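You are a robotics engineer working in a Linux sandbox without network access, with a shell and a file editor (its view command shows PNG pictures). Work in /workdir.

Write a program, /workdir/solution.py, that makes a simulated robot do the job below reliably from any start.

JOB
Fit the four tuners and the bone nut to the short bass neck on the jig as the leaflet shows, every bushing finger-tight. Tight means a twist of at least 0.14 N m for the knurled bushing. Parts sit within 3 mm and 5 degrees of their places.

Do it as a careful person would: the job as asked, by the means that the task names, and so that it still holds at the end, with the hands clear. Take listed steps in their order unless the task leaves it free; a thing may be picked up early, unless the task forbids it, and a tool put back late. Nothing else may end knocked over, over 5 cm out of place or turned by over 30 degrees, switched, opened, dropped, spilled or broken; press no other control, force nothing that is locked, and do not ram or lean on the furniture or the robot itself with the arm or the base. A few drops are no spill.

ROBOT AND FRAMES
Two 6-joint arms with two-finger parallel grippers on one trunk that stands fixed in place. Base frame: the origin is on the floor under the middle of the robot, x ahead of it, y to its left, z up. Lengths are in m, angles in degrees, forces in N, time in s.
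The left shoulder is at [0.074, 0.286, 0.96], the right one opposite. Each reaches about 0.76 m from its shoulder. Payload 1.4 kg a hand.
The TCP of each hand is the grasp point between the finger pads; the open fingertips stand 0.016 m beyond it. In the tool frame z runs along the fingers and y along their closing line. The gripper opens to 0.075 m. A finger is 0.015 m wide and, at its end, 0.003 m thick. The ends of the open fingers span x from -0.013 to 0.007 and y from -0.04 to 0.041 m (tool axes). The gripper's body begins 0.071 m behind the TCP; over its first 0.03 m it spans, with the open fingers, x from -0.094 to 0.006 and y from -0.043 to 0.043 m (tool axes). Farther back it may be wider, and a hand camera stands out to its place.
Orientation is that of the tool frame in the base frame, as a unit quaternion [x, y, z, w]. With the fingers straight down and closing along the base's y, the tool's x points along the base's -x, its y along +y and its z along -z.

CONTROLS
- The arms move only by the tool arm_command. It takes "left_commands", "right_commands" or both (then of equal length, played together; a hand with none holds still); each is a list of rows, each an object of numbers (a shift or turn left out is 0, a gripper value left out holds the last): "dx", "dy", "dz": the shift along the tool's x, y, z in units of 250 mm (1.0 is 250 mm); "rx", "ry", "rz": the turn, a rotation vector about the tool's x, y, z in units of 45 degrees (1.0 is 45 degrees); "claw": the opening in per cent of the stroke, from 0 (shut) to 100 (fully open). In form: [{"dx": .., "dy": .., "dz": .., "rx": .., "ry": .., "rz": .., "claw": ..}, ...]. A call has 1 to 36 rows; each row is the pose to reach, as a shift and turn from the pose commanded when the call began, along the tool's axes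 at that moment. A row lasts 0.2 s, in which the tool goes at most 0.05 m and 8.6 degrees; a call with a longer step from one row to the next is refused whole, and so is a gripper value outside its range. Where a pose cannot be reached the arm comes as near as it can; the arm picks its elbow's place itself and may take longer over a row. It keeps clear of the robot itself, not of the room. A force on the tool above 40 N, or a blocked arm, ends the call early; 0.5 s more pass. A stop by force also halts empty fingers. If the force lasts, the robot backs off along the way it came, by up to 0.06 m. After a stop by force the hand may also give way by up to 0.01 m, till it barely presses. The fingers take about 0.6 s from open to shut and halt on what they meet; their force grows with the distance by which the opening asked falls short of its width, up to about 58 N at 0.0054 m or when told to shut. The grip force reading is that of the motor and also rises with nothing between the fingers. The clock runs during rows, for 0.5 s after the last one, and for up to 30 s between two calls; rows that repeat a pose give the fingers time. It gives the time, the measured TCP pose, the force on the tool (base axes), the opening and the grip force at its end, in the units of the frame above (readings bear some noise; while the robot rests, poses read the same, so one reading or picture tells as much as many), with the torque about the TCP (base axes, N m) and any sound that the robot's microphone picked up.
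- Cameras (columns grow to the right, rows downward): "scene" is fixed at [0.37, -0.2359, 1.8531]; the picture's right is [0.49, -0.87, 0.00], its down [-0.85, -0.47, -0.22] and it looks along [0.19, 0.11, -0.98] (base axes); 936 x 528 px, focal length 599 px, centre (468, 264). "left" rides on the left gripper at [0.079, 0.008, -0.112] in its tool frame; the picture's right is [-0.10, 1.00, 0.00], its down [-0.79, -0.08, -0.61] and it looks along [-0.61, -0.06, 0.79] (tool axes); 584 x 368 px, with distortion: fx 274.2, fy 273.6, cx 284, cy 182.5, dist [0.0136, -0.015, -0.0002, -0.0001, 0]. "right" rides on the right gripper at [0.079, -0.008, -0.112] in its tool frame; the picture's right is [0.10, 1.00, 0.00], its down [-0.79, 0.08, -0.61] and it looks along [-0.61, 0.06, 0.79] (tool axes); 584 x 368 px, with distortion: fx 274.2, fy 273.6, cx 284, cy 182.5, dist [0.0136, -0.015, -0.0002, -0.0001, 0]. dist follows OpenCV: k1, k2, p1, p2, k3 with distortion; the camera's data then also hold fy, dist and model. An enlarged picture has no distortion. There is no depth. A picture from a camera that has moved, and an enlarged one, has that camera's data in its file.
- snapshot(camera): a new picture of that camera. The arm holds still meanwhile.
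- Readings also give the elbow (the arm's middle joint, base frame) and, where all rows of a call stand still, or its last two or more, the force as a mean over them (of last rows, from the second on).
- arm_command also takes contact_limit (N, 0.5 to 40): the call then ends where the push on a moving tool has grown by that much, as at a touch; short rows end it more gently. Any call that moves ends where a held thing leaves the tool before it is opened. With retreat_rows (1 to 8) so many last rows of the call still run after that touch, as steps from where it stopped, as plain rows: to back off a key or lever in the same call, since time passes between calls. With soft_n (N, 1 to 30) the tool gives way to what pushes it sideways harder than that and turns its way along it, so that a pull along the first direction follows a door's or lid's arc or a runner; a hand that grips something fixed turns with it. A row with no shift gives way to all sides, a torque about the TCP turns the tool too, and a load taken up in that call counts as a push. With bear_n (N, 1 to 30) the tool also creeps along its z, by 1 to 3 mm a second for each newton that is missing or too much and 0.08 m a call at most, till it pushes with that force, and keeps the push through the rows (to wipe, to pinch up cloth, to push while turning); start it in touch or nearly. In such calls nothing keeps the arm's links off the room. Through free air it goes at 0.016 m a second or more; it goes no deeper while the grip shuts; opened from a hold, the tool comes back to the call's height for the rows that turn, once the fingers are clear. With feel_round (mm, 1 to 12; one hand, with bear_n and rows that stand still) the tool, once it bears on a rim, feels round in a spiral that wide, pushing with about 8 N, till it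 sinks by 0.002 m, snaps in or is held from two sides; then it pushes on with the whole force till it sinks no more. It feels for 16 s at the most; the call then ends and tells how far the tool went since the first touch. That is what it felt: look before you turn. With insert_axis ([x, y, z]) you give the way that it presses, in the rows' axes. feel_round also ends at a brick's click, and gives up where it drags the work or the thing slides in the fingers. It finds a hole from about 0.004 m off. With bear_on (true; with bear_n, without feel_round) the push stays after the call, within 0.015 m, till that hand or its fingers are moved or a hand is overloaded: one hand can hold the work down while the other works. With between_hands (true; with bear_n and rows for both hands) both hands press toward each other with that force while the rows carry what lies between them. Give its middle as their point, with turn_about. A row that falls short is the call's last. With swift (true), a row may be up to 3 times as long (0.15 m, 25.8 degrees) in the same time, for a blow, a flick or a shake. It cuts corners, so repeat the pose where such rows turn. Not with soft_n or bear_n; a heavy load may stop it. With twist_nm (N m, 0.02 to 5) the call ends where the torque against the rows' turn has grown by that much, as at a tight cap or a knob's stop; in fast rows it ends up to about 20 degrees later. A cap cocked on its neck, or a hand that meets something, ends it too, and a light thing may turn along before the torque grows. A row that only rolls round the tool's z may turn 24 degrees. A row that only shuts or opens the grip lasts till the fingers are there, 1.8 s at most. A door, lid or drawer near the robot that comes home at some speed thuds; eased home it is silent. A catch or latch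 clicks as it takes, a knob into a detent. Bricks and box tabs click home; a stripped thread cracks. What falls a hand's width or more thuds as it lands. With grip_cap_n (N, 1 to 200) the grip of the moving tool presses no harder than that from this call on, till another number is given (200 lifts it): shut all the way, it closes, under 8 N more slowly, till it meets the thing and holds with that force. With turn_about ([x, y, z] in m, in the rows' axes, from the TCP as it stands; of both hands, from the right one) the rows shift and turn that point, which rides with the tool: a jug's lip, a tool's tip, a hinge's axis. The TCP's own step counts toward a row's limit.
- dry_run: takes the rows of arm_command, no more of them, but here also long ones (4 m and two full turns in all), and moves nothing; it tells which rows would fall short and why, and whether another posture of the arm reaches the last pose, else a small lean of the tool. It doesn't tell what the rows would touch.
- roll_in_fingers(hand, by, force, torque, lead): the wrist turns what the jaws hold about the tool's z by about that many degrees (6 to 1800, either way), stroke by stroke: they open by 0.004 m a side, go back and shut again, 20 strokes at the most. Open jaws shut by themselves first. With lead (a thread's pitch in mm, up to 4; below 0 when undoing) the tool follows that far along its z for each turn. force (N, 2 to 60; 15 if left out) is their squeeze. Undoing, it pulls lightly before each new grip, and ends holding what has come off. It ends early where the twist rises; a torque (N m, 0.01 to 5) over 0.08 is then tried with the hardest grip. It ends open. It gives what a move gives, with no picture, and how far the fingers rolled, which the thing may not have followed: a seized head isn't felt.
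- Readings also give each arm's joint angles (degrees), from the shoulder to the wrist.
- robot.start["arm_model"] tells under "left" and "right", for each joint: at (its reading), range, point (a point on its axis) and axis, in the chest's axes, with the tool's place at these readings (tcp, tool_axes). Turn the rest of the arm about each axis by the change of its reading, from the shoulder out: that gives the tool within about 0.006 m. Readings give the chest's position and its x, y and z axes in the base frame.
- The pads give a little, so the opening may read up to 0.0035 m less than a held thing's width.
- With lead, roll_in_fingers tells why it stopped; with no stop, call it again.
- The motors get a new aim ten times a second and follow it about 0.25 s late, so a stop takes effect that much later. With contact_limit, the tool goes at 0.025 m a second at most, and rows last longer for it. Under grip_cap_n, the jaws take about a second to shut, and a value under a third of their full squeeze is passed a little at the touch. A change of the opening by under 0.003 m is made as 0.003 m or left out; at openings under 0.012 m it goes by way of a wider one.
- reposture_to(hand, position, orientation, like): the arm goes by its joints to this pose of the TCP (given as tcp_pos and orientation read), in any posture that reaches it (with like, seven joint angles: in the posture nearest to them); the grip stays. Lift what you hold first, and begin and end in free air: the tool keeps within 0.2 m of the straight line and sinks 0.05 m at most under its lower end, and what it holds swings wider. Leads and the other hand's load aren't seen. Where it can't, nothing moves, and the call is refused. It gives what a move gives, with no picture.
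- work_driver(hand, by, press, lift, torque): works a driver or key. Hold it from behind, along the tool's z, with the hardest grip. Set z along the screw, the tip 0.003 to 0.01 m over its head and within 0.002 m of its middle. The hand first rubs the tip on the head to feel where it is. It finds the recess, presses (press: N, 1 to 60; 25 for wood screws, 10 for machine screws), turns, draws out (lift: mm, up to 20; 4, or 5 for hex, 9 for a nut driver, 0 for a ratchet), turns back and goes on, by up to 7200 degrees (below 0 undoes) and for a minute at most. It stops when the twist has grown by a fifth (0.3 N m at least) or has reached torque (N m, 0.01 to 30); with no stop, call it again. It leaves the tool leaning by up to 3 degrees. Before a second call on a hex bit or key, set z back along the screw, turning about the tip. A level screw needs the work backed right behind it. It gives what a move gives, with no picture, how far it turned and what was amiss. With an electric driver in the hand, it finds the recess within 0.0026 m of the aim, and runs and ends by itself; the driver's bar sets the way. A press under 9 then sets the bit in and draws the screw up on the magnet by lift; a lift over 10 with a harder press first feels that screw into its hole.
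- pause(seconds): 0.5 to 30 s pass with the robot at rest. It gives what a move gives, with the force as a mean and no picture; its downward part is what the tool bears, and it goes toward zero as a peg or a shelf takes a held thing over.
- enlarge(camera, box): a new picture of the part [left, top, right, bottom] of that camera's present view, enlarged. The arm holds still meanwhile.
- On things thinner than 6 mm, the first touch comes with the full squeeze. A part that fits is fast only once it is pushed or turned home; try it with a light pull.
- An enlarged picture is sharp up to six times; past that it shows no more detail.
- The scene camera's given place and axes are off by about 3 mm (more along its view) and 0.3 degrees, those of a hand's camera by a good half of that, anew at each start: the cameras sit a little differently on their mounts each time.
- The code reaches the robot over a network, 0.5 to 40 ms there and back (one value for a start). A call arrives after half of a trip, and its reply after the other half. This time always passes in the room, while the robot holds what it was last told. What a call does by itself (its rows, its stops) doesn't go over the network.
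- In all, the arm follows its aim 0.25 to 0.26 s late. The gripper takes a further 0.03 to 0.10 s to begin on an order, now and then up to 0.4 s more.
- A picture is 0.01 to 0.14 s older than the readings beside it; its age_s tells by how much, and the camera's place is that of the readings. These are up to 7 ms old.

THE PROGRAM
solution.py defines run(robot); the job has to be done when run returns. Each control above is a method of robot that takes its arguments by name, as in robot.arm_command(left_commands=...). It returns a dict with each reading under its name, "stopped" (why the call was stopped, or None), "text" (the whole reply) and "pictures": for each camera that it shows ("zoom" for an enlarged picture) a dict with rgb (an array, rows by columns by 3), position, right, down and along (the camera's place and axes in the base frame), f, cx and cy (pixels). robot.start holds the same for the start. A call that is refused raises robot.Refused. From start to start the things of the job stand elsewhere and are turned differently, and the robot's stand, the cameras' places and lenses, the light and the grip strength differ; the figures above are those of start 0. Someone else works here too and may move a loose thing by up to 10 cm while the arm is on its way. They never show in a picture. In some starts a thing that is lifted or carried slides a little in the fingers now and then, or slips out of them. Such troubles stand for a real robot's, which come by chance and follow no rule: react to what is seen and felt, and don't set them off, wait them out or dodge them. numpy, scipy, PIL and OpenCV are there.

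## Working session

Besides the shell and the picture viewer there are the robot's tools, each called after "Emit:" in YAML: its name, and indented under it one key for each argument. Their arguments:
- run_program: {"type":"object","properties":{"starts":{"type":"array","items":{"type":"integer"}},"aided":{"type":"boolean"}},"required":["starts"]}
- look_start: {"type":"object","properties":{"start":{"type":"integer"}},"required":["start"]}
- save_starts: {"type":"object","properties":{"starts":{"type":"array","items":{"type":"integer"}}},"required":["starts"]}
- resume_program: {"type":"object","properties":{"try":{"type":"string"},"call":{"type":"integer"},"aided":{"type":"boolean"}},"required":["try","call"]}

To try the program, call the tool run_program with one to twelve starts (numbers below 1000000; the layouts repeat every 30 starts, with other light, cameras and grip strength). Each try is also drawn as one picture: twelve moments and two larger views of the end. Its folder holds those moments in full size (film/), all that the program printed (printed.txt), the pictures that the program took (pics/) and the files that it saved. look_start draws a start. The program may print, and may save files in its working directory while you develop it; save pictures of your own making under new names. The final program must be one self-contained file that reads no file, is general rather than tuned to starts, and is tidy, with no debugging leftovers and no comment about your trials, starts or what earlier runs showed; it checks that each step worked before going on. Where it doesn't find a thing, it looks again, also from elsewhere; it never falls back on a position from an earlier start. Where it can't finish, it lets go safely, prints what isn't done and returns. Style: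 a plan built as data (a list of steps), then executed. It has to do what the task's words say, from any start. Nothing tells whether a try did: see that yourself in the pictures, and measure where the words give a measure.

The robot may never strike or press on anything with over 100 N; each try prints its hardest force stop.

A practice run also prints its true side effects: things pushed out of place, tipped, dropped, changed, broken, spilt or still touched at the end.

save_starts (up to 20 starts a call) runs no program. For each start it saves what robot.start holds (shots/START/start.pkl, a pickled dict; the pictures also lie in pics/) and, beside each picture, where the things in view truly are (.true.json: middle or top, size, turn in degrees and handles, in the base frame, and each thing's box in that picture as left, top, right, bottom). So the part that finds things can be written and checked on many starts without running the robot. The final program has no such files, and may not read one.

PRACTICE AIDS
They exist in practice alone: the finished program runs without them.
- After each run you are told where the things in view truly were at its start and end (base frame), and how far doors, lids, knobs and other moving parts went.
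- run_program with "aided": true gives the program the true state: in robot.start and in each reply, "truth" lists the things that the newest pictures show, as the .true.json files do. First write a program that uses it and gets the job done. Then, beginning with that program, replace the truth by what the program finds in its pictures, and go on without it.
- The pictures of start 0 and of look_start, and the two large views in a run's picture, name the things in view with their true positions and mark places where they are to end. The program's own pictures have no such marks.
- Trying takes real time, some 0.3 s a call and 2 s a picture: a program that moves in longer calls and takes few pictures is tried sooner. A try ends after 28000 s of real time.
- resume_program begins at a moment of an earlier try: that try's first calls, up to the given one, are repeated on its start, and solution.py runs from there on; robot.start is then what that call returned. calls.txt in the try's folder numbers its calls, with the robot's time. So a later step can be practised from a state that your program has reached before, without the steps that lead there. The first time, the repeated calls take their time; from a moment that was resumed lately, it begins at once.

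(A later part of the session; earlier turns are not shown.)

```bash
cd /workdir; cat src/00_head.py src/10_shapes.py src/20_vision.py
```

```text
"""Fits four tuners, their washers and bushings, and the bone nut to a bass neck on its jig.

The parts are found by laying edge models over the pictures.  The same models tell where the
hands truly are, and a filter learns from this how the arms depart from their readings.
The jig stands too far off for an upright hand, so the hands work leaning forward.
"""
import dataclasses
import functools
import itertools

import cv2
import numpy as np
from scipy.spatial import ConvexHull, cKDTree
from scipy.spatial.transform import Rotation

MM = 0.001
DEG = np.pi / 180
BENCH = 0.74


class Setback(Exception):
    """A step did not do what it should."""


# ---------------------------------------------------------------- poses (4 x 4 matrices)

def shift(x=0.0, y=0.0, z=0.0):
    pose = np.eye(4)
    pose[:3, 3] = x, y, z
    return pose


def turn(axis, degrees):
    i, j = {"x": (1, 2), "y": (2, 0), "z": (0, 1)}[axis]
    pose = np.eye(4)
    pose[i, i] = pose[j, j] = np.cos(degrees * DEG)
    pose[j, i] = np.sin(degrees * DEG)
    pose[i, j] = -pose[j, i]
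    return pose


def inverse(pose):
    out = np.eye(4)
    out[:3, :3] = pose[:3, :3].T
    out[:3, 3] = -pose[:3, :3].T @ pose[:3, 3]
    return out


def apply(pose, points):
    return np.asarray(points, float) @ pose[:3, :3].T + pose[:3, 3]


def motion(twist, pivot):
    """The move that turns by twist[3:] about the pivot and shifts by twist[:3]; one for each twist."""
    pose = np.tile(np.eye(4), twist.shape[:-1] + (1, 1))
    pose[..., :3, :3] = Rotation.from_rotvec(twist[..., 3:]).as_matrix()
    pose[..., :3, 3] = twist[..., :3] + pivot - pose[..., :3, :3] @ pivot
    return pose


def gap(pose, other):
    """The shift and the rotation vector, in base axes, that lead from other to pose."""
    spin = Rotation.from_matrix(pose[:3, :3] @ other[:3, :3].T).as_rotvec()
    return np.r_[pose[:3, 3] - other[:3, 3], spin]


def heading(pose):
    return np.arctan2(pose[1, 0], pose[0, 0]) / DEG


def slant(pose):
    return np.arccos(np.clip(pose[2, 2], -1, 1)) / DEG


def wrap(degrees, period=360):
    return (degrees + period / 2) % period - period / 2


def standing(x, y, yaw=0.0, height=0.0):
    return shift(x, y, BENCH + height) @ turn("z", yaw)


def spread(xy, z, tilt, yaw):
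    """Standard deviations of a pose, from millimetres and degrees."""
    return np.array([xy * MM, xy * MM, z * MM, tilt * DEG, tilt * DEG, yaw * DEG]) + 1e-7


# ---------------------------------------------------------------- shapes (in mm)

WALL, WOOD, CHERRY, CORK = (150, 135, 105), (175, 143, 97), (170, 110, 60), (160, 110, 62)
MAPLE, ROSEWOOD, WALNUT = (212, 160, 66), (62, 50, 50), (95, 62, 48)
BLACK, GRAPHITE, SLATE, SHADOW = (28, 28, 28), (35, 35, 35), (55, 58, 60), (55, 35, 18)
BONE, STEEL, BRASS, BRONZE, MIRROR = (240, 235, 212), (185, 178, 162), (235, 190, 50), (150, 95, 20), None


class Solid:
    """A convex piece of a thing: its face planes, its edges, points on its skin and its colour.

    traced tells which edges are looked for in pictures: "all", "upper" or "none".
    """

    def __init__(self, corners, colour, traced="all"):
        corners = np.asarray(corners, float) * MM
        hull = ConvexHull(corners)
        self.planes, face = np.unique(np.round(hull.equations, 7), axis=0, return_inverse=True)
        self.corners, self.colour = corners[hull.vertices], colour
        self.triangles = corners[hull.simplices]
        ends, faces = [], []
        for i, simplex in enumerate(hull.simplices):
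            for k, j in enumerate(hull.neighbors[i]):
                underneath = min(self.planes[face[i], 2], self.planes[face[j], 2]) < -0.9
                wanted = traced == "all" or (traced == "upper" and not underneath)
                if i < j and face[i] != face[j] and wanted:
                    a, b = corners[np.delete(simplex, k)]
                    cuts = np.linspace(a, b, int(np.linalg.norm(b - a) / 0.02) + 2)
                    ends += zip(cuts, cuts[1:])
                    faces += [(face[i], face[j])] * (len(cuts) - 1)
        self.ends, self.faces = np.reshape(ends, (-1, 2, 3)), np.array(faces, int).reshape(-1, 2)
        normals = self.planes[self.faces, :3]
        self.sharp = (normals[:, 0] * normals[:, 1]).sum(1) < 0.5

    @functools.lru_cache(None)
    def skin(self, spacing):
        points = [self.corners]
        for triangle in self.triangles:
            tip = np.linalg.norm(np.roll(triangle, 1, 0) - np.roll(triangle, -1, 0), axis=1).argmin()
            a, b, c = np.roll(triangle, -tip, 0)
            length = max(np.linalg.norm(b - a), np.linalg.norm(c - a))
            for share in np.linspace(0, 1, int(length / spacing) + 2)[1:]:
                count = int(share * np.linalg.norm(c - b) / spacing) + 2
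                points.append(np.linspace(a + share * (b - a), a + share * (c - a), count))
        points = np.concatenate(points)
        return points[np.unique(np.round(points / (0.7 * spacing)), axis=0, return_index=True)[1]]


def prism(outline, low, high, colour, traced="all"):
    return Solid([(x, y, z) for x, y in outline for z in (low, high)], colour, traced)


def box(xs, ys, zs, colour, traced="all"):
    return Solid(list(itertools.product(xs, ys, zs)), colour, traced)


def lathe(profile, colour, x=0.0, y=0.0, sides=24, traced="all"):
    """A round piece with an upright axis, from (diameter, height) pairs."""
    angles = np.arange(sides) * 2 * np.pi / sides
    return Solid([(x + d / 2 * np.cos(a), y + d / 2 * np.sin(a), z)
                  for d, z in profile for a in angles], colour, traced)


def spot(diameter, z, colour, x=0.0, y=0.0, sides=24):
    return lathe([(diameter, z), (diameter, z + 0.06)], colour, x, y, sides)


PITCH = 45.0
BOARD, RIM, CORK_TOP = 18.0, 25.0, 24.0
CASE, THREAD_TOP, POST_TOP = 13.0, 38.0, 52.0
HEAD_BACK, HEAD_FACE, SLOT_FLOOR, FRETBOARD = 8.0, 22.0, 24.0, 29.0
NECK_AXIS, SLOT, NECK_END = -12.0, -180.0, -554.5
RIDGE, SEAT_PITCH, WASHER_THICK, BUSHING_HIGH, NUT_HIGH = 15.0, 48.0, 2.0, 9.0, 10.5


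def half_width(y):
    return 19.0 + 9.0 * (y - SLOT) / (NECK_END - SLOT)


def jig_shape():
    """The origin is on the bench under the first pocket; the pockets follow along -y."""
    solids = [box((-52.2, 62.6), (40.0, -569.2), (0, BOARD), CHERRY),
              box((-47.0, 23.0), (-490.0, -549.5), (BOARD, CORK_TOP), CORK)]
    for x, y in itertools.product((-40.7, 50.6), (28.1, -560.3)):
        solids.append(lathe([(7.4, BOARD), (4.4, BOARD + 1.5)], STEEL, x, y, 12))
    for y in -PITCH * np.arange(4):
        high = (BOARD, RIM)
        solids.append(box((-19.5, -16.0), (y - 17.4, y + 17.4), high, SLATE))
        for side in (-1, 1):
            solids.append(box((-19.5, 19.5), (y + side * 13.5, y + side * 17.4), high, SLATE))
            solids.append(box((16.0, 19.5), (y + side * 5.5, y + side * 17.4), high, SLATE))
    return solids


def neck_shape():
    """The origin is under the first hole, level with the back of the heel."""
    def strip(start, end):
        return [(NECK_AXIS + side * half_width(y), y) for y in (start, end) for side in (-1, 1)]

    head = [(17.8, 23.8), (13.8, 27.8), (-15.9, 27.8), (-46.0, -9.9), (-52.0, -124.8),
            (-31.0, -172.0), (7.0, -172.0), (17.8, -150.0)]
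    back = [(NECK_AXIS + half_width(y) * np.cos(a), y, SLOT_FLOOR - 22 * np.sin(a))
            for y in (-172.0, -470.0) for a in np.linspace(0, np.pi, 9)]
    solids = [prism(head, HEAD_BACK, HEAD_FACE, MAPLE, "upper"),
              prism(strip(SLOT - 3, NECK_END), SLOT_FLOOR, FRETBOARD, ROSEWOOD),
              prism(strip(SLOT + 3, SLOT + 8), SLOT_FLOOR, FRETBOARD, ROSEWOOD),
              Solid(back, MAPLE, "none"),
              prism(strip(-470.0, NECK_END), 0, SLOT_FLOOR, MAPLE, "none")]
    solids += [spot(13.0, HEAD_FACE, SHADOW, 0, -PITCH * i) for i in range(4)]
    frets = SLOT - 583.2 * (1 - 0.5 ** (np.arange(18) / 12))
    solids += [spot(5.5, FRETBOARD, BONE, NECK_AXIS, frets[i - 1:i + 1].mean(), 12)
               for i in (3, 5, 7, 9, 12, 15, 17)]
    return solids


def tuner_shape():
    """The origin is under the post; the key points along x."""
    key = [(x, side * y) for x, y in ((30.6, 5.9), (44.3, 14.7), (55.0, 9.8)) for side in (-1, 1)]
    rounding = [(0, 2, 1), (2, 0, 1), (1, 2, 0), (2, 1, 0), (0, 2, CASE - 2.4), (2, 0, CASE - 2.4),
                (0.6, 2, CASE - 1), (2, 0.6, CASE - 1), (2, 2, CASE - 0.5)]
    case = [(sx * (15.2 - a), sy * (12.8 - b), z)
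            for sx in (-1, 1) for sy in (-1, 1) for a, b, z in rounding]
    return [Solid(case, STEEL), box((-13.4, 13.4), (-11, 11), (CASE - 0.5, CASE - 0.4), (225, 222, 212)),
            prism(key, 8.2, 11.7, STEEL, "upper"), box((15, 31), (-2.2, 2.2), (7.8, 12), STEEL, "none"),
            lathe([(11.8, CASE - 0.5), (11.8, THREAD_TOP - 1.5), (9, THREAD_TOP)], MIRROR),
            lathe([(9, THREAD_TOP), (9, POST_TOP - 2.5), (6.2, POST_TOP)], MIRROR),
            spot(6.2, POST_TOP, STEEL, sides=16)]


def rest_shape():
    """The origin is on the bench under the first washer; the others follow along -y."""
    return [box((-21.8, 21.8), (24.5, -224.5), (0, 6), WALNUT),
            box((-3, 3), (21, -165), (6, RIDGE), WALNUT, "none"),
            box((-7, 7), (-186, -210), (6, 11), WALNUT, "none")]


def ring_shape(outer, high, colour):
    return [lathe([(outer - 1.6, 0), (outer, 0.8), (outer, high - 0.6), (outer - 1, high - 0.1)], colour, sides=32)]


def finger_shape(side):
    """In tool axes, with the pad at y = 0; from its end back to the slide."""
    sections = [[(x, side * y, z) for x in (back, 6.0) for y in (0, thick)]
                for back, thick, z in ((-5.9, 2.9, 14.3), (-26.2, 7.5, -12.3), (-50.0, 26.1, -58.2))]
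    return [Solid(sections[0] + sections[1], BLACK), Solid(sections[1] + sections[2], BLACK)]


SHAPES = {
    "jig": jig_shape(),
    "neck": neck_shape(),
    "tuner": tuner_shape(),
    "rest": rest_shape(),
    "washer": ring_shape(24, WASHER_THICK, GRAPHITE) + [spot(13.3, WASHER_THICK, WALNUT)],
    "bushing": ring_shape(20.3, BUSHING_HIGH, BRONZE) + [spot(19.8, BUSHING_HIGH - 0.1, BRASS),
                                                         spot(13.6, BUSHING_HIGH, (85, 62, 35))],
    "nut": [box((-19, 19), (-2.4, 2.4), (0, NUT_HIGH), BONE)],
    "bench": [box((-500, 700), (-1500, 1500), (-30, 0), WOOD, "none")],
    "rear": [box((85, 400), (-1200, 600), (0, 250), WALL, "none")],
    "side": [box((-170, 400), (-600, 0), (0, 105), WALL, "none"),
             box((-170, 400), (-600, -90), (0, 200), WALL, "none")],
    "finger+": finger_shape(1),
    "finger-": finger_shape(-1),
    "palm": [box((-94, 6), (-48, 48), (-101, -58), BLACK, "none"),
             box((-76, -12), (-32, 32), (-200, -101), BLACK, "none")],
    "camera": [box((62, 96), (-25, 25), (-132, -100), BLACK, "none"),
               box((-12, 70), (-6, 6), (-135, -112), BLACK, "none")],
}


class Thing:
    """A shape at a pose."""

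    def __init__(self, kind, pose):
        self.kind, self.pose, self.solids = kind, pose, SHAPES[kind]

    @property
    def place(self):
        return self.pose[:3, 3]

    def moved(self, move):
        return Thing(self.kind, move @ self.pose)

    def skin(self, spacing=0.004):
        return apply(self.pose, np.concatenate([solid.skin(spacing) for solid in self.solids]))


GROUND = Thing("bench", standing(0.6, 0))


def hand_parts(pose, width):
    return [Thing("finger+", pose @ shift(y=width / 2)), Thing("finger-", pose @ shift(y=-width / 2)),
            Thing("palm", pose)]


@functools.lru_cache(None)
def hand_skin(width):
    parts = hand_parts(np.eye(4), width) + [Thing("camera", np.eye(4))]
    return np.concatenate([part.skin(0.003 if "finger" in part.kind else 0.008) for part in parts])


class Relief:
    """How high the things stand over each square millimetre of the bench, with a margin round them."""

    CORNER, SIZE = np.array([0.0, -0.9]), np.array([1000, 1800])

    def __init__(self, things, margin):
        heights = np.zeros(self.SIZE, np.float32)
        solids = [apply(thing.pose, solid.corners) for thing in things for solid in thing.solids]
        for corners in sorted(solids, key=lambda corners: corners[:, 2].max()):
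            outline = cv2.convexHull(self.cells(corners)[:, ::-1].copy())
            cv2.fillConvexPoly(heights, outline, float(corners[:, 2].max() - BENCH))
        disc = cv2.getStructuringElement(cv2.MORPH_ELLIPSE, (2 * round(margin / MM) + 1,) * 2)
        self.heights = cv2.dilate(heights, disc)

    def cells(self, points):
        return np.clip(np.round((points[:, :2] - self.CORNER) / MM), 0, self.SIZE - 1).astype(np.int32)

    def headroom(self, points):
        return (points[:, 2] - BENCH - self.heights[tuple(self.cells(points).T)]).min()


# ---------------------------------------------------------------- laying shapes over pictures

class View:
    """A picture with its camera; the pose's axes are the picture's right, down and along."""

    def __init__(self, picture):
        self.rgb = np.ascontiguousarray(picture["rgb"], np.uint8)
        self.size = np.array(self.rgb.shape[1::-1])
        self.focal = np.array([picture["f"], picture.get("fy", picture["f"])], float)
        self.centre = np.array([picture["cx"], picture["cy"]], float)
        self.bend = np.asarray(picture.get("dist", (0, 0)), float)[:2]
        self.pose = np.eye(4)
        axes = np.stack([picture["right"], picture["down"], picture["along"]], 1)
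        self.pose[:3, :3] = Rotation.from_matrix(axes).as_matrix()
        self.pose[:3, 3] = picture["position"]
        self.blurred = {}

    def swell(self, flat):
        r2 = np.minimum((flat ** 2).sum(-1, keepdims=True), 2.0)
        return 1 + r2 * (self.bend[0] + r2 * self.bend[1])

    def depth(self, points):
        return (points - self.pose[:3, 3]) @ self.pose[:3, 2]

    def project(self, points):
        local = (np.asarray(points, float) - self.pose[:3, 3]) @ self.pose[:3, :3]
        flat = local[..., :2] / np.maximum(local[..., 2:], 1e-3)
        return flat * self.swell(flat) * self.focal + self.centre

    def rays(self, pixels):
        flat = (np.asarray(pixels, float) - self.centre) / self.focal
        flat = flat / self.swell(flat / self.swell(flat))
        return flat @ self.pose[:3, :2].T + self.pose[:3, 2]

    def shows(self, pixels, border=0):
        return ((pixels > border) & (pixels < self.size - border)).all(-1)

    def gain(self):
        """The factors that bring the bench top, which most of the work area shows, to its own colour."""
        level = np.stack(np.meshgrid(np.linspace(0.4, 0.8, 40), np.linspace(-0.5, 0.4, 80), BENCH), -1)
        pixels = self.project(level.reshape(-1, 3))
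        seen = self.colours(pixels[None], 2.0)[0, self.shows(pixels)]
        return np.float32(WOOD) / np.median(seen, axis=0).clip(20) if len(seen) else 1.0

    def colours(self, pixels, blur):
        if blur not in self.blurred:
            self.blurred[blur] = cv2.GaussianBlur(self.rgb, (0, 0), blur)
        return cv2.remap(self.blurred[blur], (pixels - 0.5).astype(np.float32), None,
                         cv2.INTER_LINEAR, borderMode=cv2.BORDER_REPLICATE).astype(np.float32)


def cast(view, things, pixels):
    """What each pixel should show: its depth, the solid's number and its colour (nan: a mirror)."""
    rays = view.rays(pixels)
    depth, owner = np.full(len(rays), 9.0), np.full(len(rays), -1)
    colour = np.tile(np.array(WALL, float), (len(rays), 1))
    number = -1
    for thing in things:
        eye, local = apply(inverse(thing.pose), view.pose[:3, 3]), rays @ thing.pose[:3, :3]
        for solid in thing.solids:
            number += 1
            corners = apply(thing.pose, solid.corners)
            ahead = view.depth(corners) > 0.01
            if not ahead.any():
                continue
            near = np.arange(len(rays))
            if ahead.all():
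                outline = view.project(corners)
                near = near[((pixels > outline.min(0) - 2) & (pixels < outline.max(0) + 2)).all(1)]
            if not len(near):
                continue
            slope = local[near] @ solid.planes[:, :3].T + 1e-12
            meets = -(solid.planes[:, :3] @ eye + solid.planes[:, 3]) / slope
            entries = np.where(slope < 0, meets, -9.0)
            face, entry = entries.argmax(1), entries.max(1)
            hit = (entry < np.where(slope > 0, meets, 9.0).min(1)) & (entry > 0) & (entry < depth[near])
            upward = solid.planes[face[hit], :3] @ thing.pose[2, :3]
            near = near[hit]
            depth[near], owner[near] = entry[hit], number
            shade = (0.65 + 0.35 * upward)[:, None]
            colour[near] = shade * solid.colour if solid.colour else np.nan
    return depth, owner, colour


class Edges:
    """Points on the visible edges of some things, with the change of colour expected at each."""

    def __init__(self, view, things, others, spacing=4.0):
        ends, owners, number = [np.zeros((0, 2, 3))], [np.zeros((0, 2), int)], -1
        for k, thing in enumerate(things):
            eye = apply(inverse(thing.pose), view.pose[:3, 3])
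            for solid in thing.solids:
                number += 1
                if len(solid.ends):
                    front = (solid.planes[:, :3] @ eye + solid.planes[:, 3] > 0)[solid.faces].sum(1)
                    seen = (front == 1) | ((front == 2) & solid.sharp)
                    ends.append(apply(thing.pose, solid.ends[seen]))
                    owners.append(np.tile([number, k], (seen.sum(), 1)))
        ends, owners = np.concatenate(ends), np.concatenate(owners)
        pixels = view.project(ends)
        keep = (view.depth(ends) > 0.02).all(1) & view.shows(pixels.mean(1), -0.3 * view.size[0])
        ends, owners, run = ends[keep], owners[keep], pixels[keep, 1] - pixels[keep, 0]
        lengths = np.linalg.norm(run, axis=1) + 1e-9
        marks = np.arange(spacing / 2, lengths.sum(), max(spacing, lengths.sum() / 2500))
        piece = np.searchsorted(lengths.cumsum(), marks)
        share = (lengths.cumsum()[piece] - marks) / lengths[piece]
        points = ends[piece, 1] + share[:, None] * (ends[piece, 0] - ends[piece, 1])
        normals = (run[piece] / lengths[piece, None])[:, ::-1] * [1, -1]
        pixels = view.project(points)
        sides = np.concatenate([pixels + 1.2 * normals, pixels - 1.2 * normals])
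        depth, owner, colour = (np.array(np.split(a, 2)) for a in cast(view, things + others, sides))
        own, mirror = owner == owners[piece, 0], np.isnan(colour[..., 0]).any(0)
        hidden = (~own & (depth < view.depth(points) - 0.004 - 3 * view.depth(points) ** 2
                          / view.focal[0] / np.abs(view.pose[2, 3] - points[:, 2]).clip(0.02))).any(0)
        contrast = np.nan_to_num(colour[0] - colour[1])
        strength = np.linalg.norm(contrast, axis=1)
        keep = (view.shows(pixels, 4) & own.any(0) & ~hidden
                & np.where(mirror, ~np.isnan(colour[..., 0]).all(0), strength > 25))
        self.view, self.points, self.normals = view, points[keep], normals[keep]
        self.contrast = (contrast / (strength[:, None] + 1e-9))[keep]
        self.mirror, self.thing = mirror[keep], owners[piece, 1][keep]

    def response(self, change):
        """How well changes of colour (edges by trials by 3) match what is expected, 0 to 1."""
        signed = np.einsum("ijk,ik->ij", change, self.contrast)
        value = np.where(self.mirror[:, None], 0.7 * np.linalg.norm(change, axis=2), signed)
        return value.clip(0) / (np.abs(value) + 12)

    def scores(self, moves, blur):
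        """The mean match of the edges after each of the moves."""
        scores = []
        for some in np.array_split(moves, len(moves) // 400 + 1):
            points = np.einsum("kab,ib->ika", some[:, :3, :3], self.points) + some[:, :3, 3]
            pixels, step = self.view.project(points), blur * self.normals[:, None]
            change = self.view.colours(pixels + step, blur) - self.view.colours(pixels - step, blur)
            scores.append((self.response(0.5 * change) * self.view.shows(pixels)).mean(0))
        return np.concatenate(scores)

    def offsets(self, move, reach):
        """How far along its normal each edge is found, and how clearly."""
        steps = np.arange(-reach - 2, reach + 2.01, 0.5)
        pixels = self.view.project(apply(move, self.points))[:, None] + steps[:, None] * self.normals[:, None]
        along = 1.5 * self.normals[:, None, ::-1] * [1, -1]
        profile = sum(self.view.colours(pixels + k * along, 0.7) for k in (-1, 0, 1)) / 3
        match, steps = self.response((profile[:, 3:] - profile[:, :-3]) / 1.5), steps[:-3] + 0.75
        left, middle, right = match[:, :-2], match[:, 1:-1], match[:, 2:]
        peaks = np.where((middle >= left) & (middle > right), middle, 0)
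        best = (peaks * np.exp(-0.5 * (steps[1:-1] / reach) ** 2)).argmax(1)
        a, b, c = (m[np.arange(len(best)), best] for m in (left, middle, right))
        found = steps[1:-1][best] + 0.25 * ((a - c) / np.minimum(a - 2 * b + c, -1e-6)).clip(-2, 2)
        return found, (2.5 * peaks[np.arange(len(best)), best] - 0.25).clip(0, 1)

    def jacobian(self, move, pivot):
        points = apply(move, self.points)
        here = self.view.project(points)
        slope = np.stack([((self.view.project(points + 1e-5 * axis) - here) * self.normals).sum(1)
                          for axis in np.eye(3)], 1) / 1e-5
        return np.hstack([slope, np.cross(points - pivot, slope)])


class Fit:
    """The move that lays some things over pictures of them, and how well it does.

    sigma holds the move to what is likely; information is what the pictures tell about it,
    and quality the share of the expected edges that is seen.
    """

    def __init__(self, views, things, others, pivot, sigma, reaches=(6, 3, 1.5), start=None):
        self.move = np.eye(4) if start is None else start
        self.information, self.quality, self.count = np.zeros((6, 6)), 0.0, 0
        self.shares = np.zeros((2, len(things)))
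        prior = np.diag(np.asarray(sigma) ** -2.0) if np.ndim(sigma) == 1 else np.linalg.inv(sigma)
        for reach in reaches:
            moved = [thing.moved(self.move) for thing in things]
            sets = [e for e in (Edges(view, moved, others) for view in views) if len(e.points)]
            if not sets:
                return
            base = inverse(self.move)
            for _ in range(3):
                since, centre = self.move @ base, apply(self.move, pivot)
                found, clear = map(np.concatenate, zip(*(e.offsets(since, reach) for e in sets)))
                jacobian = np.concatenate([e.jacobian(since, centre) for e in sets])
                so_far, step = gap(self.move @ shift(*pivot), shift(*pivot)), np.zeros(6)
                for width in (reach, 0.6 * reach, 0.4 * reach + 0.2):
                    weight = clear / (1 + ((found - jacobian @ step) / width) ** 2) ** 2
                    self.information = jacobian.T @ (jacobian * weight[:, None]) / (2 + reach) ** 2
                    pull = jacobian.T @ (weight * found) / (2 + reach) ** 2
                    step = np.linalg.solve(self.information + prior, pull - prior @ so_far)
                self.move = motion(step, centre) @ self.move
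        seen = clear * np.exp(-0.5 * ((found - jacobian @ step) / 1.2) ** 2)
        owner = np.concatenate([e.thing for e in sets])
        self.shares = np.array([np.bincount(owner, w, len(things)) for w in (seen, None)])
        self.quality, self.count = seen.mean(), len(seen)


def best_fit(views, things, others, pivot, sigma, moves, blur=2.0, tries=3):
    """Tries the moves on the first view and refines the best few that differ."""
    edges = Edges(views[0], things, others)
    if len(edges.points) < 10:
        return Fit(views, things, others, pivot, sigma)
    edges = Edges(views[0], things, others, 4.0 * max(1, len(edges.points) / 250))
    scores, fits = edges.scores(moves, blur), []
    probes = edges.points[::len(edges.points) // 6 + 1]
    places = views[0].project(np.einsum("kab,ib->kia", moves[:, :3, :3], probes) + moves[:, None, :3, 3])
    for _ in range(tries):
        best = scores.argmax()
        if fits and scores[best] < 0.75 * top:
            break
        top = top if fits else scores[best]
        fits.append(Fit(views, things, others, pivot, sigma, (3 * blur, 2 * blur, 3, 1.5), moves[best]))
        scores[np.linalg.norm(places - places[best], axis=2).mean(1) < 3 * blur] = -1
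    most = max(fit.count for fit in fits) + 1
    return max(fits, key=lambda fit: fit.quality * min(1, fit.count / most / 0.7))


def grid(pivot, axes, spans, steps):
    """Moves along and about the given axes: spans and steps hold three shifts and three turns."""
    ranges = [np.arange(-round(span / step), round(span / step) + 1) * step if span else [0.0]
              for span, step in zip(spans, steps)]
    twists = np.stack(np.meshgrid(*ranges), -1).reshape(-1, 2, 3) @ axes.T
    return motion(twists.reshape(-1, 6), pivot)


def scatter(pivot, sigma, count=600):
    """Moves of a likely size, the first of them none at all."""
    return motion(np.random.default_rng(0).normal(size=(count, 6)) * sigma * np.linspace(0, 2, count)[:, None] ** 0.5, pivot)


def slopes(picture, hue, low, high):
    """Which way a map grows in that hue between two levels, with strong edges counting alike."""
    grey = np.clip((picture @ np.float32(hue) - low) / (high - low), 0.1, 0.9).astype(np.float32)
    slope = np.stack(np.gradient(cv2.GaussianBlur(grey, (0, 0), 1.2)), -1)
    return slope / (np.linalg.norm(slope, axis=2, keepdims=True) + 0.15)


def likely_poses(view, model, top, hue, yaws, region, step=0.0015):
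    """Where and how turned a thing, lying as the model does, best matches the picture."""
    corners = apply(model.pose, np.concatenate([solid.corners for solid in model.solids]))
    radius = int(min(np.linalg.norm(corners[:, :2], axis=1).max(), 0.2) / step) + 4
    size = (np.subtract(region[1], region[0]) / step).astype(int) + 1
    x, y = np.meshgrid(*(region[0][i] + step * np.arange(-radius, size[i] + radius) for i in (0, 1)),
                       indexing="ij")
    level = np.stack([x, y, np.full_like(x, BENCH + top * MM)], -1)
    shown = view.shows(view.project(level), 2) & (view.depth(level) > 0.02)
    eye = View({"rgb": np.zeros((2 * radius + 1,) * 2 + (3,)), "f": 5 / step, "cx": radius, "cy": radius,
                "position": (0, 0, level[0, 0, 2] + 5), "right": (0, 1, 0), "down": (1, 0, 0),
                "along": (0, 0, -1)})
    drawn = cast(eye, [model, Thing("bench", standing(0, 0))], np.indices(eye.size).T.reshape(-1, 2))[2]
    drawn = np.where(np.isnan(drawn), STEEL, drawn).reshape(eye.rgb.shape).astype(np.float32)
    low, high = np.dot(WOOD, hue), (drawn @ hue).max()
    field = slopes(view.colours(view.project(level), 0.7) * view.gain(), hue, low, high) * shown[..., None]
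    best, best_yaw = np.full(size, -1.0), np.zeros(size)
    for yaw in yaws:
        spin = cv2.getRotationMatrix2D((radius, radius), float(yaw), 1)
        pattern = slopes(cv2.warpAffine(drawn, spin, drawn.shape[:2], borderValue=WOOD), hue, low, high)
        score = cv2.matchTemplate(field, pattern, cv2.TM_CCORR) / (pattern ** 2).sum()
        best_yaw[score > best], best = yaw, np.maximum(score, best)
    peaks = np.argwhere((best >= cv2.dilate(best, np.ones((9, 9)))) & (best > 0.25))
    return [(shift(*(region[0] + step * peak)) @ turn("z", best_yaw[tuple(peak)]) @ model.pose,
             best[tuple(peak)]) for peak in peaks[np.argsort(-best[tuple(peaks.T)])]]
```

```bash
cd /workdir; cat src/30_arm.py src/40_cell.py
```

```text
# ---------------------------------------------------------------- the arms (joints in degrees)

UPPER_ARM, FOREARM, CRANK, WRIST, HAND, TCP_OFFSET = 0.264, 0.2522, 13.76, 0.0739, 0.1664, 0.044
LIMITS = np.array([[-148, -88, CRANK + 6, -88, 2, -118], [173, 118, 175, 88, 178, 118]])
FOLDED = np.array([-80.0, -20, 115, 70, 90, 0])
STIFFNESS = np.array([80.0, 80, 80, 10, 10, 10]) * DEG
BACKLASH = np.array([0.11, 0.06, 0.01, 0.02, 0.09, 0.05])
SCATTER = np.array([0.12, 0.22, 0.4, 0.25, 0.15, 0.14])
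LEAST_STEP = np.array([0.15, 0.45, 0.5, 0.2, 0.15, 0.15])
JOINT_SETS = [np.flatnonzero(chosen) for chosen in itertools.product((0, 1), repeat=6)][1:]
STROKE = 0.075
PAD = np.array([2.0, 0.0, 10.3]) * MM
NO_LOAD = (0.0, (0, 0, 0))

# What the filter learns: joint offsets, the shoulder's pose, two link lengths, the give of three
# joints under gravity, and a rest that holds only near the present posture.
ERROR_START = np.r_[np.zeros(14), 0.07, 0.0, 0.2, np.zeros(6)]
ERROR_SPREAD = np.r_[1.2, 0.8, 0.8, 1.2, 2.5, 2.5, spread(7, 2, 0.5, 0.1), 1.5 * MM, 1.5 * MM,
                     0.04, 0.1, 0.2, spread(0.8, 0.8, 0.17, 0.17)]
LOCAL = slice(17, 23)


def shoulder(side):
    return np.array([0.06, -0.3 * side, 0.96])


def chain(side, q, longer=(0.0, 0.0)):
    """The tool's pose, and each joint's axis with a point on it; side is 1 for the right arm."""
    swing = shift(*shoulder(side)) @ turn("z", side * q[0])
    pitches = np.array([q[1], q[1] + q[2] - CRANK, q[1] + q[2] + q[3]]) * DEG
    lengths = np.array([UPPER_ARM + longer[0], FOREARM + longer[1], WRIST])
    local = np.zeros((6, 3))
    local[2:5, 0], local[2:5, 2] = (lengths * np.sin(pitches)).cumsum(), (lengths * np.cos(pitches)).cumsum()
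    local[1:, 0] += 0.02
    local[5] = local[4]
    wrist = swing @ shift(*local[4]) @ turn("y", pitches[2] / DEG) @ turn("x", side * (q[4] - 90))
    axes = np.array([(0, 0, side), *[swing[:3, 1]] * 3, side * wrist[:3, 0], side * wrist[:3, 2]])
    return wrist @ turn("z", side * q[5]) @ shift(TCP_OFFSET, 0, HAND), axes, apply(swing, local)


def joints_for(side, pose):
    """The joint angles for a pose of the tool; the elbow comes out straight where it is too far."""
    wrist = apply(pose, (-TCP_OFFSET, 0, -HAND)) - shoulder(side)
    swing = np.arctan2(wrist[1], wrist[0]) / DEG
    local = turn("z", -swing) @ pose
    across, pitch = np.arcsin(np.clip(-local[1, 2], -1, 1)), np.arctan2(local[0, 2], local[2, 2]) % (2 * np.pi)
    roll = heading(turn("x", -across / DEG) @ turn("y", -pitch / DEG) @ local)
    out, up = np.hypot(*wrist[:2]) - 0.02 - WRIST * np.sin(pitch), wrist[2] - WRIST * np.cos(pitch)
    bend = np.arccos(np.clip((out ** 2 + up ** 2 - UPPER_ARM ** 2 - FOREARM ** 2)
                             / (2 * UPPER_ARM * FOREARM), -1, 1))
    lift = np.arctan2(out, up) - np.arctan2(FOREARM * np.sin(bend), UPPER_ARM + FOREARM * np.cos(bend))
    return np.array([side * swing, lift / DEG, bend / DEG + CRANK, (pitch - lift - bend) / DEG - CRANK,
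                     side * across / DEG + 90, side * roll])


def jacobian(side, q, point):
    """The shift of a point in the base frame, and the turn, for one degree of each joint."""
    _, axes, points = chain(side, q)
    return np.vstack([np.cross(axes, point - points).T, axes.T]) * DEG


def gravity(side, q, load=NO_LOAD):
    """The torques on the joints from the arm's own weight, and from a load (kg, place in tool axes)."""
    tool, axes, points = chain(side, q)
    places = np.vstack([points[2:5], apply(tool, [(-0.041, 0, -0.11), load[1]])])
    lever = places[:, None] - points
    torques = 9.81 * (axes[:, 1] * lever[..., 0] - axes[:, 0] * lever[..., 1])
    carried = np.arange(6) <= np.array([[1], [2], [3], [5]])
    return np.array([1.1, 0.68, 0.22, 1.0]) @ (torques[:4] * carried), load[0] * torques[4]


def room(q):
    """How many degrees the joints keep from their limits."""
    return min((q - LIMITS[0]).min(), (LIMITS[1] - q).min())


class Arm:
    """One arm: where it truly is, and moves that allow for its friction.

    q holds the joints' readings and aim what they were last told.  pose() gives the hand's place
    among the things, as learned from pictures.
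    """

    def __init__(self, robot, name):
        self.robot, self.name, self.side = robot, name, 1 if name == "right" else -1
        self.errors, self.doubt = ERROR_START.copy(), np.diag(ERROR_SPREAD ** 2)
        self.q = self.aim = self.mount = self.held = self.grip = None
        self.play, self.bias, self.bias_doubt = np.zeros(6), np.zeros(6), np.full(6, 0.01)
        self.load = NO_LOAD
        self.read(robot.start)
        self.last_seen_at = self.q

    def read(self, reply):
        q = np.delete(reply[self.name + "_joint angles"], 2)
        tool = chain(self.side, q)[0]
        slope = jacobian(self.side, q, tool[:3, 3])[:3]
        q = q + slope.T @ np.linalg.solve(slope @ slope.T + 1.2e-5 * np.eye(3),
                                          reply[self.name + "_tcp_pos"] - tool[:3, 3])
        if self.q is not None:
            step = q - self.q
            self.play = np.clip(self.play - step * (np.abs(step) > 0.07), -BACKLASH, BACKLASH)
        self.q, self.width = q, reply[self.name + "_grip_width"]
        if self.held:
            self.held.pose = self.pose() @ self.grip

    # ---- where the hand is

    def pose(self, q=None, errors=None):
        q, errors = self.q if q is None else q, self.errors if errors is None else errors
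        bent = q + errors[:6] + self.play
        bent[1:4] += errors[14:17] * sum(gravity(self.side, q, self.load))[1:4]
        tool = motion(errors[6:12], shoulder(self.side)) @ chain(self.side, bent, errors[12:14])[0]
        return motion(errors[LOCAL], tool[:3, 3]) @ tool

    def solve(self, pose, rounds=3):
        """The readings at which the hand is at that pose."""
        q = joints_for(self.side, pose)
        for _ in range(rounds):
            q = joints_for(self.side, chain(self.side, q)[0] @ inverse(self.pose(q)) @ pose)
        return q

    def eye(self):
        """The camera's pose, how it depends on the errors, and its covariance."""
        fade = np.ones(len(self.errors))
        fade[LOCAL] = np.exp(-np.sqrt(np.sum((self.q - self.last_seen_at) ** 2) + 9) / 50)
        self.last_seen_at = self.q
        self.errors = ERROR_START + fade * (self.errors - ERROR_START)
        self.doubt = self.doubt * np.outer(fade, fade) + np.diag((1 - fade ** 2) * ERROR_SPREAD ** 2)
        eye = self.pose() @ self.mount
        slope = np.stack([gap(self.pose(errors=self.errors + 0.01 * step) @ self.mount, eye) / (0.01 * step.sum())
                          for step in np.diag(ERROR_SPREAD)], 1)
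        return eye, slope, slope @ self.doubt @ slope.T

    def learn(self, slope, miss, information):
        """Takes in how far the camera was found from where it was thought to be."""
        noise = slope @ self.doubt @ slope.T + np.diag(spread(0.25, 0.25, 0.05, 0.05) ** 2)
        gain = self.doubt @ slope.T @ information @ np.linalg.inv(noise @ information + np.eye(6))
        self.errors = self.errors + gain @ miss
        self.doubt = self.doubt - gain @ slope @ self.doubt
        if self.held:
            self.held.pose = self.pose() @ self.grip

    def hold(self, part, mass, middle=(0, 0, 0)):
        """Notes that the fingers have shut on a part, which has brought it to their middle."""
        self.held, self.grip = part, inverse(self.pose()) @ part.pose
        self.grip[1, 3] -= apply(self.grip, middle)[1]
        self.load = (mass, apply(self.grip, middle))
        part.pose = self.pose() @ self.grip

    # ---- moves

    def aim_for(self, q, way):
        """What to tell the joints so that they come to rest at q, each going the given way or not at all."""
        own, load = gravity(self.side, q, self.load)
        torque = np.abs(own + load)
        ahead = np.array([0.22, 0.25, 0.6, 0.42, 0.6, 0.5]) + np.array([0, 0.085, 0, 0.42, 0.4, 0]) * torque
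        behind = np.array([0.22, 0.0, 0.82, 0.35, 0.6, 0.5]) + np.array([0, 0.148, 0, 0.62, 0.4, 0]) * torque
        return q + self.bias - load / STIFFNESS + (ahead - behind) / 2 + way * (ahead + behind) / 2

    def send(self, aims, width=None, hold=2, pace=1.0, wait=0, **options):
        """Goes through the aims, in as many rows as the limits of a row ask for."""
        poses, last = [chain(self.side, self.aim)[0]] * (1 + wait), self.aim
        for aim in aims:
            aim = np.clip(aim, *LIMITS)
            for count in itertools.count(1):
                steps = [chain(self.side, q)[0] for q in np.linspace(last, aim, count + 1)]
                gaps = np.array([gap(b, a) for a, b in zip(steps, steps[1:])]).reshape(-1, 2, 3)
                if (np.linalg.norm(gaps, axis=2) < pace * np.array([0.049, 8.4 * DEG])).all():
                    break
            poses, last = poses + steps[1:], aim
        poses += poses[-1:] * hold
        self.aim = last
        for first in range(0, len(poses) - 1, 36):
            rows = []
            for pose in poses[first + 1:first + 37]:
                twist = gap(inverse(poses[first]) @ pose, np.eye(4)) / np.repeat([0.25, 45 * DEG], 3)
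                rows.append(dict(zip(("dx", "dy", "dz", "rx", "ry", "rz"), twist.tolist())))
                if width is not None:
                    rows[-1]["claw"] = float(np.clip(100 * width / STROKE, 0, 100))
            reply = self.robot.arm_command(**{self.name + "_commands": rows}, **options)
            self.read(reply)
            if reply["stopped"]:
                self.aim = None
                raise Setback(f"the {self.name} arm was stopped: {reply['stopped']}")

    def reposture(self, q):
        """Goes to a posture by the robot's own means, after which its aim is known again."""
        tool = chain(self.side, q)[0]
        self.read(self.robot.reposture_to(
            hand=self.name, position=tool[:3, 3].tolist(), like=np.insert(q, 2, 0).tolist(),
            orientation=Rotation.from_matrix(tool[:3, :3]).as_quat().tolist()))
        self.aim = np.array(q, float)

    def aims_along(self, path):
        aims = []
        for start, end in zip([self.q] + list(path), path):
            way = np.sign(end - start) * (np.abs(end - start) > 0.12)
            if np.abs(end - start).max() > 12:
                aims.append(self.aim_for(start + (end - start) * 3 / np.abs(end - start).max(), way))
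            if way.any():
                aims.append(self.aim_for(end, way))
        return aims

    def follow(self, path, **options):
        """Goes through the postures of a path."""
        self.send(self.aims_along(path), **options)

    def line(self, target, pace=0.4, **options):
        """Goes straight to a pose."""
        start = self.pose()
        way = gap(target, start)
        count = int(max(np.linalg.norm(way[:3]) / 0.015, np.linalg.norm(way[3:]) / (6 * DEG))) + 1
        self.follow([self.solve(motion(way * share, start[:3, 3]) @ start)
                     for share in np.arange(1, count + 1) / count], pace=pace, **options)

    def slope(self, point=PAD, q=None):
        """How a point of the hand shifts, and the hand turns, for one degree of each joint."""
        q = self.q if q is None else q
        return jacobian(self.side, q, apply(chain(self.side, q)[0], point))

    def lifted(self, q, height, joints=(1, 3)):
        """The posture with the pads that much higher, by the shoulder and the wrist alone."""
        q, goal = np.array(q, float), apply(chain(self.side, q)[0], PAD) + (0, 0, height)
        rows = slice(2 if len(joints) == 1 else 0, 3)
        for _ in range(3):
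            miss = goal - apply(chain(self.side, q)[0], PAD)
            q[list(joints)] += np.linalg.lstsq(self.slope(PAD, q)[rows, joints], miss[rows], rcond=None)[0]
        return q

    def rise(self, height, **options):
        """Goes straight up or down, while the joints that land least exactly stay stuck."""
        count = int(abs(height) / 0.012) + 1
        self.follow([self.lifted(self.q, height * (i + 1) / count) for i in range(count)], **options)

    def press(self, depth, push=0.0):
        """Lowers the hand by the shoulder alone, which then pushes as if to go further by push."""
        way = np.eye(6)[1]
        self.send([self.aim_for(self.q, 0)] + [self.aim_for(self.lifted(self.q, -share * (depth + push), (1,)), way)
                                               for share in np.linspace(0, 1, 5)])

    def step(self, change):
        """Turns some joints a little and leaves the others stuck."""
        way, start = np.sign(change), self.q
        goal = start + (self.play + change + way * BACKLASH) * np.abs(way)
        aim = self.aim_for(goal, way)
        further = way * (way * (self.aim - aim) + 0.18).clip(0)
        self.send([aim + further])
        moved = way * (self.q - start) > 0.1
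        gain = moved * self.bias_doubt / (self.bias_doubt + SCATTER ** 2)
        self.bias += gain * (goal + further - self.q).clip(-2, 2)
        self.bias_doubt = (1 - gain) * self.bias_doubt + 0.02 * SCATTER ** 2

    def miss(self, target, point, hover=None):
        """How far a point of the hand is from its target, and how the joints change that.

        With hover, the hand should stand that much higher, on the arc along which press() goes.
        """
        miss, slope = gap(target @ shift(*point), self.pose() @ shift(*point)), self.slope(point)
        if hover is None:
            return miss, slope
        shear = np.eye(6)
        shear[:, 2] = -slope[:, 1] / slope[2, 1]
        shear[2, 2] = 1
        return shear @ miss + hover * np.eye(6)[2], shear @ slope

    def settle(self, target, tolerance, point=PAD, hover=None, tries=8):
        """Trims the hand's pose, by the joints that land most exactly; tells how many steps that took."""
        for steps in range(tries):
            miss, slope = self.miss(target, point, hover)
            miss, slope = miss / tolerance, slope / tolerance[:, None]
            if np.abs(miss).max() < 1:
                return steps
            options = []
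            for joints in JOINT_SETS:
                some, change = slope[:, joints], np.zeros(6)
                change[joints] = np.linalg.solve(some.T @ some + 0.02 * np.eye(len(joints)), some.T @ miss)
                change[joints] = np.copysign(np.abs(change).clip(LEAST_STEP, 6), change)[joints]
                rest = np.abs(miss - slope @ change)
                options.append((4 * np.sum((rest - 0.5).clip(0) ** 2) + 0.3 * rest @ rest
                                + 0.15 * np.sum((some * SCATTER[joints]) ** 2), change))
            self.step(min(options, key=lambda option: option[0])[1])
        return tries

    def fingers(self, width, hold=3, **options):
        self.send([self.aim], width, hold, **options)
# ---------------------------------------------------------------- the bench and what is on it

WORK_AREA = np.array([(0.28, -0.68), (0.80, 0.66)])

# For each kind: how many there are, the height of its top, the hues in which it stands out,
# the headings to try, and the share of its edges that has to be seen.
SEARCH = {
    "jig": (1, 22, [(-1, 0, 0)], range(-12, 13, 3), 0.5),
    "neck": (1, 24, [(0.8, 0.55, -0.3)], range(-42, 43, 3), 0.5),
    "rest": (1, 6, [(-0.6, -0.6, -0.4)], range(-45, 46, 3), 0.5),
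    "tuner": (4, 12, [(-0.3, 0.2, 0.9)], range(0, 360, 10), 0.5),
    "nut": (1, NUT_HIGH, [(0, 0.4, 0.9)], range(0, 180, 10), 0.5),
    "bushing": (4, BUSHING_HIGH, [(0.6, 0.3, -0.75), (0.35, 0, -1), (0.7, 0.7, 0)], [0], 0.6),
    "washer": (4, WASHER_THICK, [(-0.6, -0.4, -0.1)], [0], 0.5),
}


def hand_pose(place, yaw, lean):
    """A hand with a level closing line whose fingers lean from straight down toward a heading."""
    return shift(*place) @ turn("z", yaw) @ turn("y", 180 - lean)


class Cell:
    """The robot with its arms, the loose things, and those that have been fitted."""

    def __init__(self, robot):
        self.robot, self.arms = robot, [Arm(robot, "left"), Arm(robot, "right")]
        self.loose, self.fitted, self.walls, self.scene = [], {}, [], None

    @property
    def things(self):
        return self.loose + list(self.fitted.values())

    @property
    def jig(self):
        return self.fitted["jig", 0]

    def loose_part(self, kind, goal):
        parts = [part for part in self.loose if part.kind == kind]
        if not parts:
            raise Setback(f"no loose {kind} is to be seen")
        return min(parts, key=lambda part: np.linalg.norm(part.place - goal[:3, 3]))

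    def relief(self, margin, without=None):
        return Relief([thing for thing in self.things + self.walls if thing is not without], margin)

    # ---- from above

    def enlarged(self, left, top, width, height):
        reply = self.robot.enlarge(camera="scene", box=[left, top, left + width, top + height])
        return reply["pictures"]["zoom"]

    def panorama(self):
        """The whole view of the scene camera, three times as sharp."""
        self.scene = self.scene or View(self.robot.snapshot(camera="scene")["pictures"]["scene"])
        width, height = (self.scene.size // 3).tolist()
        tiles = [[self.enlarged(j * width, i * height, width, height) for j in range(3)] for i in range(3)]
        return View(dict(tiles[0][0], rgb=np.vstack([np.hstack([t["rgb"] for t in row]) for row in tiles])))

    def close_up(self, place):
        size = self.scene.size // 6
        corner = np.clip(self.scene.project(place) - size / 2, 0, self.scene.size - size).astype(int)
        return View(self.enlarged(*corner.tolist(), *size.tolist()))

    def find(self, view, kind, count, region=WORK_AREA):
        """The loose things of a kind that a picture shows, apart from those that are known."""
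        _, top, hues, yaws, least = SEARCH[kind]
        model = Thing(kind, standing(0, 0))
        taken = Relief([t for t in self.things if (kind, t.kind) != ("washer", "rest")], 0.005)
        free_turn = len(yaws) > 1
        span = 0.6 * DEG * (yaws[1] - yaws[0]) if free_turn else 0
        found = []
        for hue in hues:
            poses = [(pose, score) for pose, score in likely_poses(view, model, top, hue, yaws, region)
                     if taken.headroom(np.array([(*pose[:2, 3], BENCH + MM)])) > 0]
            for pose, score in poses[:2 * count + 2]:
                thing = Thing(kind, pose)
                moves = grid(thing.place, np.eye(3), (0.003, 0.003, 0, 0, 0, span), (MM, MM, 0, 0, 0, span / 3))
                fit = best_fit([view], [thing], self.things + [GROUND], thing.place,
                               spread(5, 0, 0, 5 * free_turn), moves, 1.5, 2)
                if fit.quality > least:
                    found.append((score * fit.quality, thing.moved(fit.move)))
        chosen = []
        for _, thing in sorted(found, key=lambda entry: -entry[0]):
            if len(chosen) < count and all(np.linalg.norm(thing.place - t.place) > 0.018 for t in chosen):
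                chosen.append(thing)
        return chosen

    def seated_washers(self, view, rest):
        """The washers that lie in their seats on the rest's ridge."""
        seats = [Thing("washer", rest.pose @ shift(0, -SEAT_PITCH * MM * i, RIDGE * MM)) for i in range(4)]
        fits = [Fit([view], [seat], [rest, GROUND], seat.place, spread(1.5, 0, 0, 0), (2, 1.5)) for seat in seats]
        return [seat.moved(fit.move) for seat, fit in zip(seats, fits) if fit.quality > 0.3]

    def survey(self):
        """Finds all loose things anew, with the arms out of the way."""
        for arm in self.arms:
            self.park(arm)
        view, self.loose = self.panorama(), []
        for kind, (count, *_) in SEARCH.items():
            count -= sum(thing.kind == kind for thing in self.things)
            found = self.find(view, kind, count) if count > 0 else []
            if kind == "rest" and found:
                found += self.seated_washers(view, found[0])
            if kind != "jig":
                self.loose += found
            elif found:
                self.fitted["jig", 0] = found[0]
            elif count:
                raise Setback("the jig is not to be seen")
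        if not self.walls:
            rightmost = min(thing.skin()[:, 1].min() for thing in self.things)
            self.walls = [Thing("rear", self.jig.pose), Thing("side", standing(self.jig.place[0], rightmost - 0.05))]

    # ---- from the hands

    def hand_view(self, arm):
        view = View(self.robot.snapshot(camera=arm.name)["pictures"][arm.name])
        if arm.mount is None:
            tool = chain(arm.side, arm.q)[0]
            fingers = hand_parts(tool, arm.width)
            moves = grid(tool[:3, 3], view.pose[:3, :3], (0.004, 0.004, 0, 0, 0, 0), (MM,) * 6)
            fit = best_fit([view], fingers, [], view.pose[:3, 3], spread(1.2, 1.2, 0.15, 0.15), moves)
            arm.mount = inverse(tool) @ inverse(fit.move) @ view.pose
        return view

    def look(self, arm, anchors=None):
        """Learns where a hand is from what its camera shows of the anchors (of all things, if none are named)."""
        view = self.hand_view(arm)
        view.pose, slope, doubt = arm.eye()
        eye, axes = view.pose[:3, 3], view.pose[:3, :3]
        hand = hand_parts(arm.pose(), arm.width) + [arm.held] * bool(arm.held) + [GROUND]
        sight = np.sqrt(np.trace(doubt[3:, 3:]) / 3 + np.trace(doubt[:3, :3]) / 3 / 0.15 ** 2)
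        for span in (min(4 * sight, 7.2 * DEG), 7.2 * DEG):
            moves = grid(eye, axes, (0, 0, 0, span, span, 0.6 * span), np.array([0, 0, 0, 0.6, 0.6, 1.5]) * DEG)
            fit = best_fit([view], self.things, hand, eye, doubt + np.diag(spread(2, 2, 0.5, 0.5) ** 2), moves, 2.5)
            if fit.quality > 0.38:
                break
        else:
            raise Setback(f"the {arm.name} camera does not show what it should")
        anchors = anchors or self.things
        others = [thing.moved(fit.move) for thing in self.things if thing not in anchors]
        fit = Fit([view], anchors, others + hand, eye, spread(10, 10, 3, 3), (3, 1.5), fit.move)
        arm.learn(slope, gap(inverse(fit.move) @ view.pose, view.pose), fit.information)
        view.pose = arm.pose() @ arm.mount
        return view

    def refit(self, arm, views, things, sigma):
        """Corrects the pose of some things that move as one, and tells what share of their edges is seen."""
        others = [t for t in self.things if t not in things] + hand_parts(arm.pose(), arm.width) + [GROUND]
        pivot = apply(arm.pose(), PAD) if arm.held in things else things[0].skin().mean(0)
        fit = best_fit(views, things, others, pivot, sigma, scatter(pivot, sigma))
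        if fit.quality > 0.3:
            for thing in things:
                thing.pose = fit.move @ thing.pose
            if arm.held in things:
                arm.grip = inverse(arm.pose()) @ arm.held.pose
        return fit.quality

    # ---- getting about

    def travel(self, arm, goal, **options):
        """Takes an arm to a posture, no higher over the things than it must go."""
        relief, points = self.relief(0.012), hand_skin(STROKE)
        if arm.held:
            points = np.vstack([points, apply(inverse(arm.pose()), arm.held.skin())])
        heights = [arm.pose(q)[2, 3] for q in (arm.q, goal)]
        for level in min(heights) + np.arange(0, 0.2, 0.015):
            ends = [np.clip(arm.lifted(q, max(level - z, 0)), *LIMITS) for q, z in zip((arm.q, goal), heights)]
            path = list(ends)
            for parked, other in (ends, ends[::-1]):
                if parked[0] < FOLDED[0] + 10 < other[0]:
                    path.insert(1, np.r_[other[0], FOLDED[1:]])
            postures = np.concatenate([np.linspace(a, b, 20) for a, b in zip(path, path[1:])])
            if all(relief.headroom(apply(arm.pose(q), points)) > 0.012 for q in postures):
                return arm.follow(path + [goal], **options)
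        raise Setback(f"the {arm.name} arm has no clear way")

    def park(self, arm):
        if arm.aim is None:
            arm.reposture(FOLDED)
        elif np.abs(arm.q - FOLDED).max() > 5:
            self.travel(arm, FOLDED)

    def take_turn(self, arm):
        """Parks the other arm; an arm that has not worked yet first looks round to learn its errors."""
        self.park(self.arms[arm is self.arms[0]])
        if arm.mount is not None:
            return True
        toward = apply(self.jig.pose, (-0.1, -0.25 - 0.15 * arm.side, 0)) - shoulder(arm.side)
        bearing = np.arctan2(toward[1], toward[0]) / DEG
        for radius, height, yaw, lean in ((0.38, 0.15, 0, 5), (0.46, 0.14, 30, 30), (0.5, 0.13, -25, 40)):
            place = apply(standing(*shoulder(arm.side)[:2], bearing), (radius, 0, height))
            self.travel(arm, arm.solve(hand_pose(place, bearing + yaw, lean)), width=STROKE, hold=4)
            self.look(arm)
```

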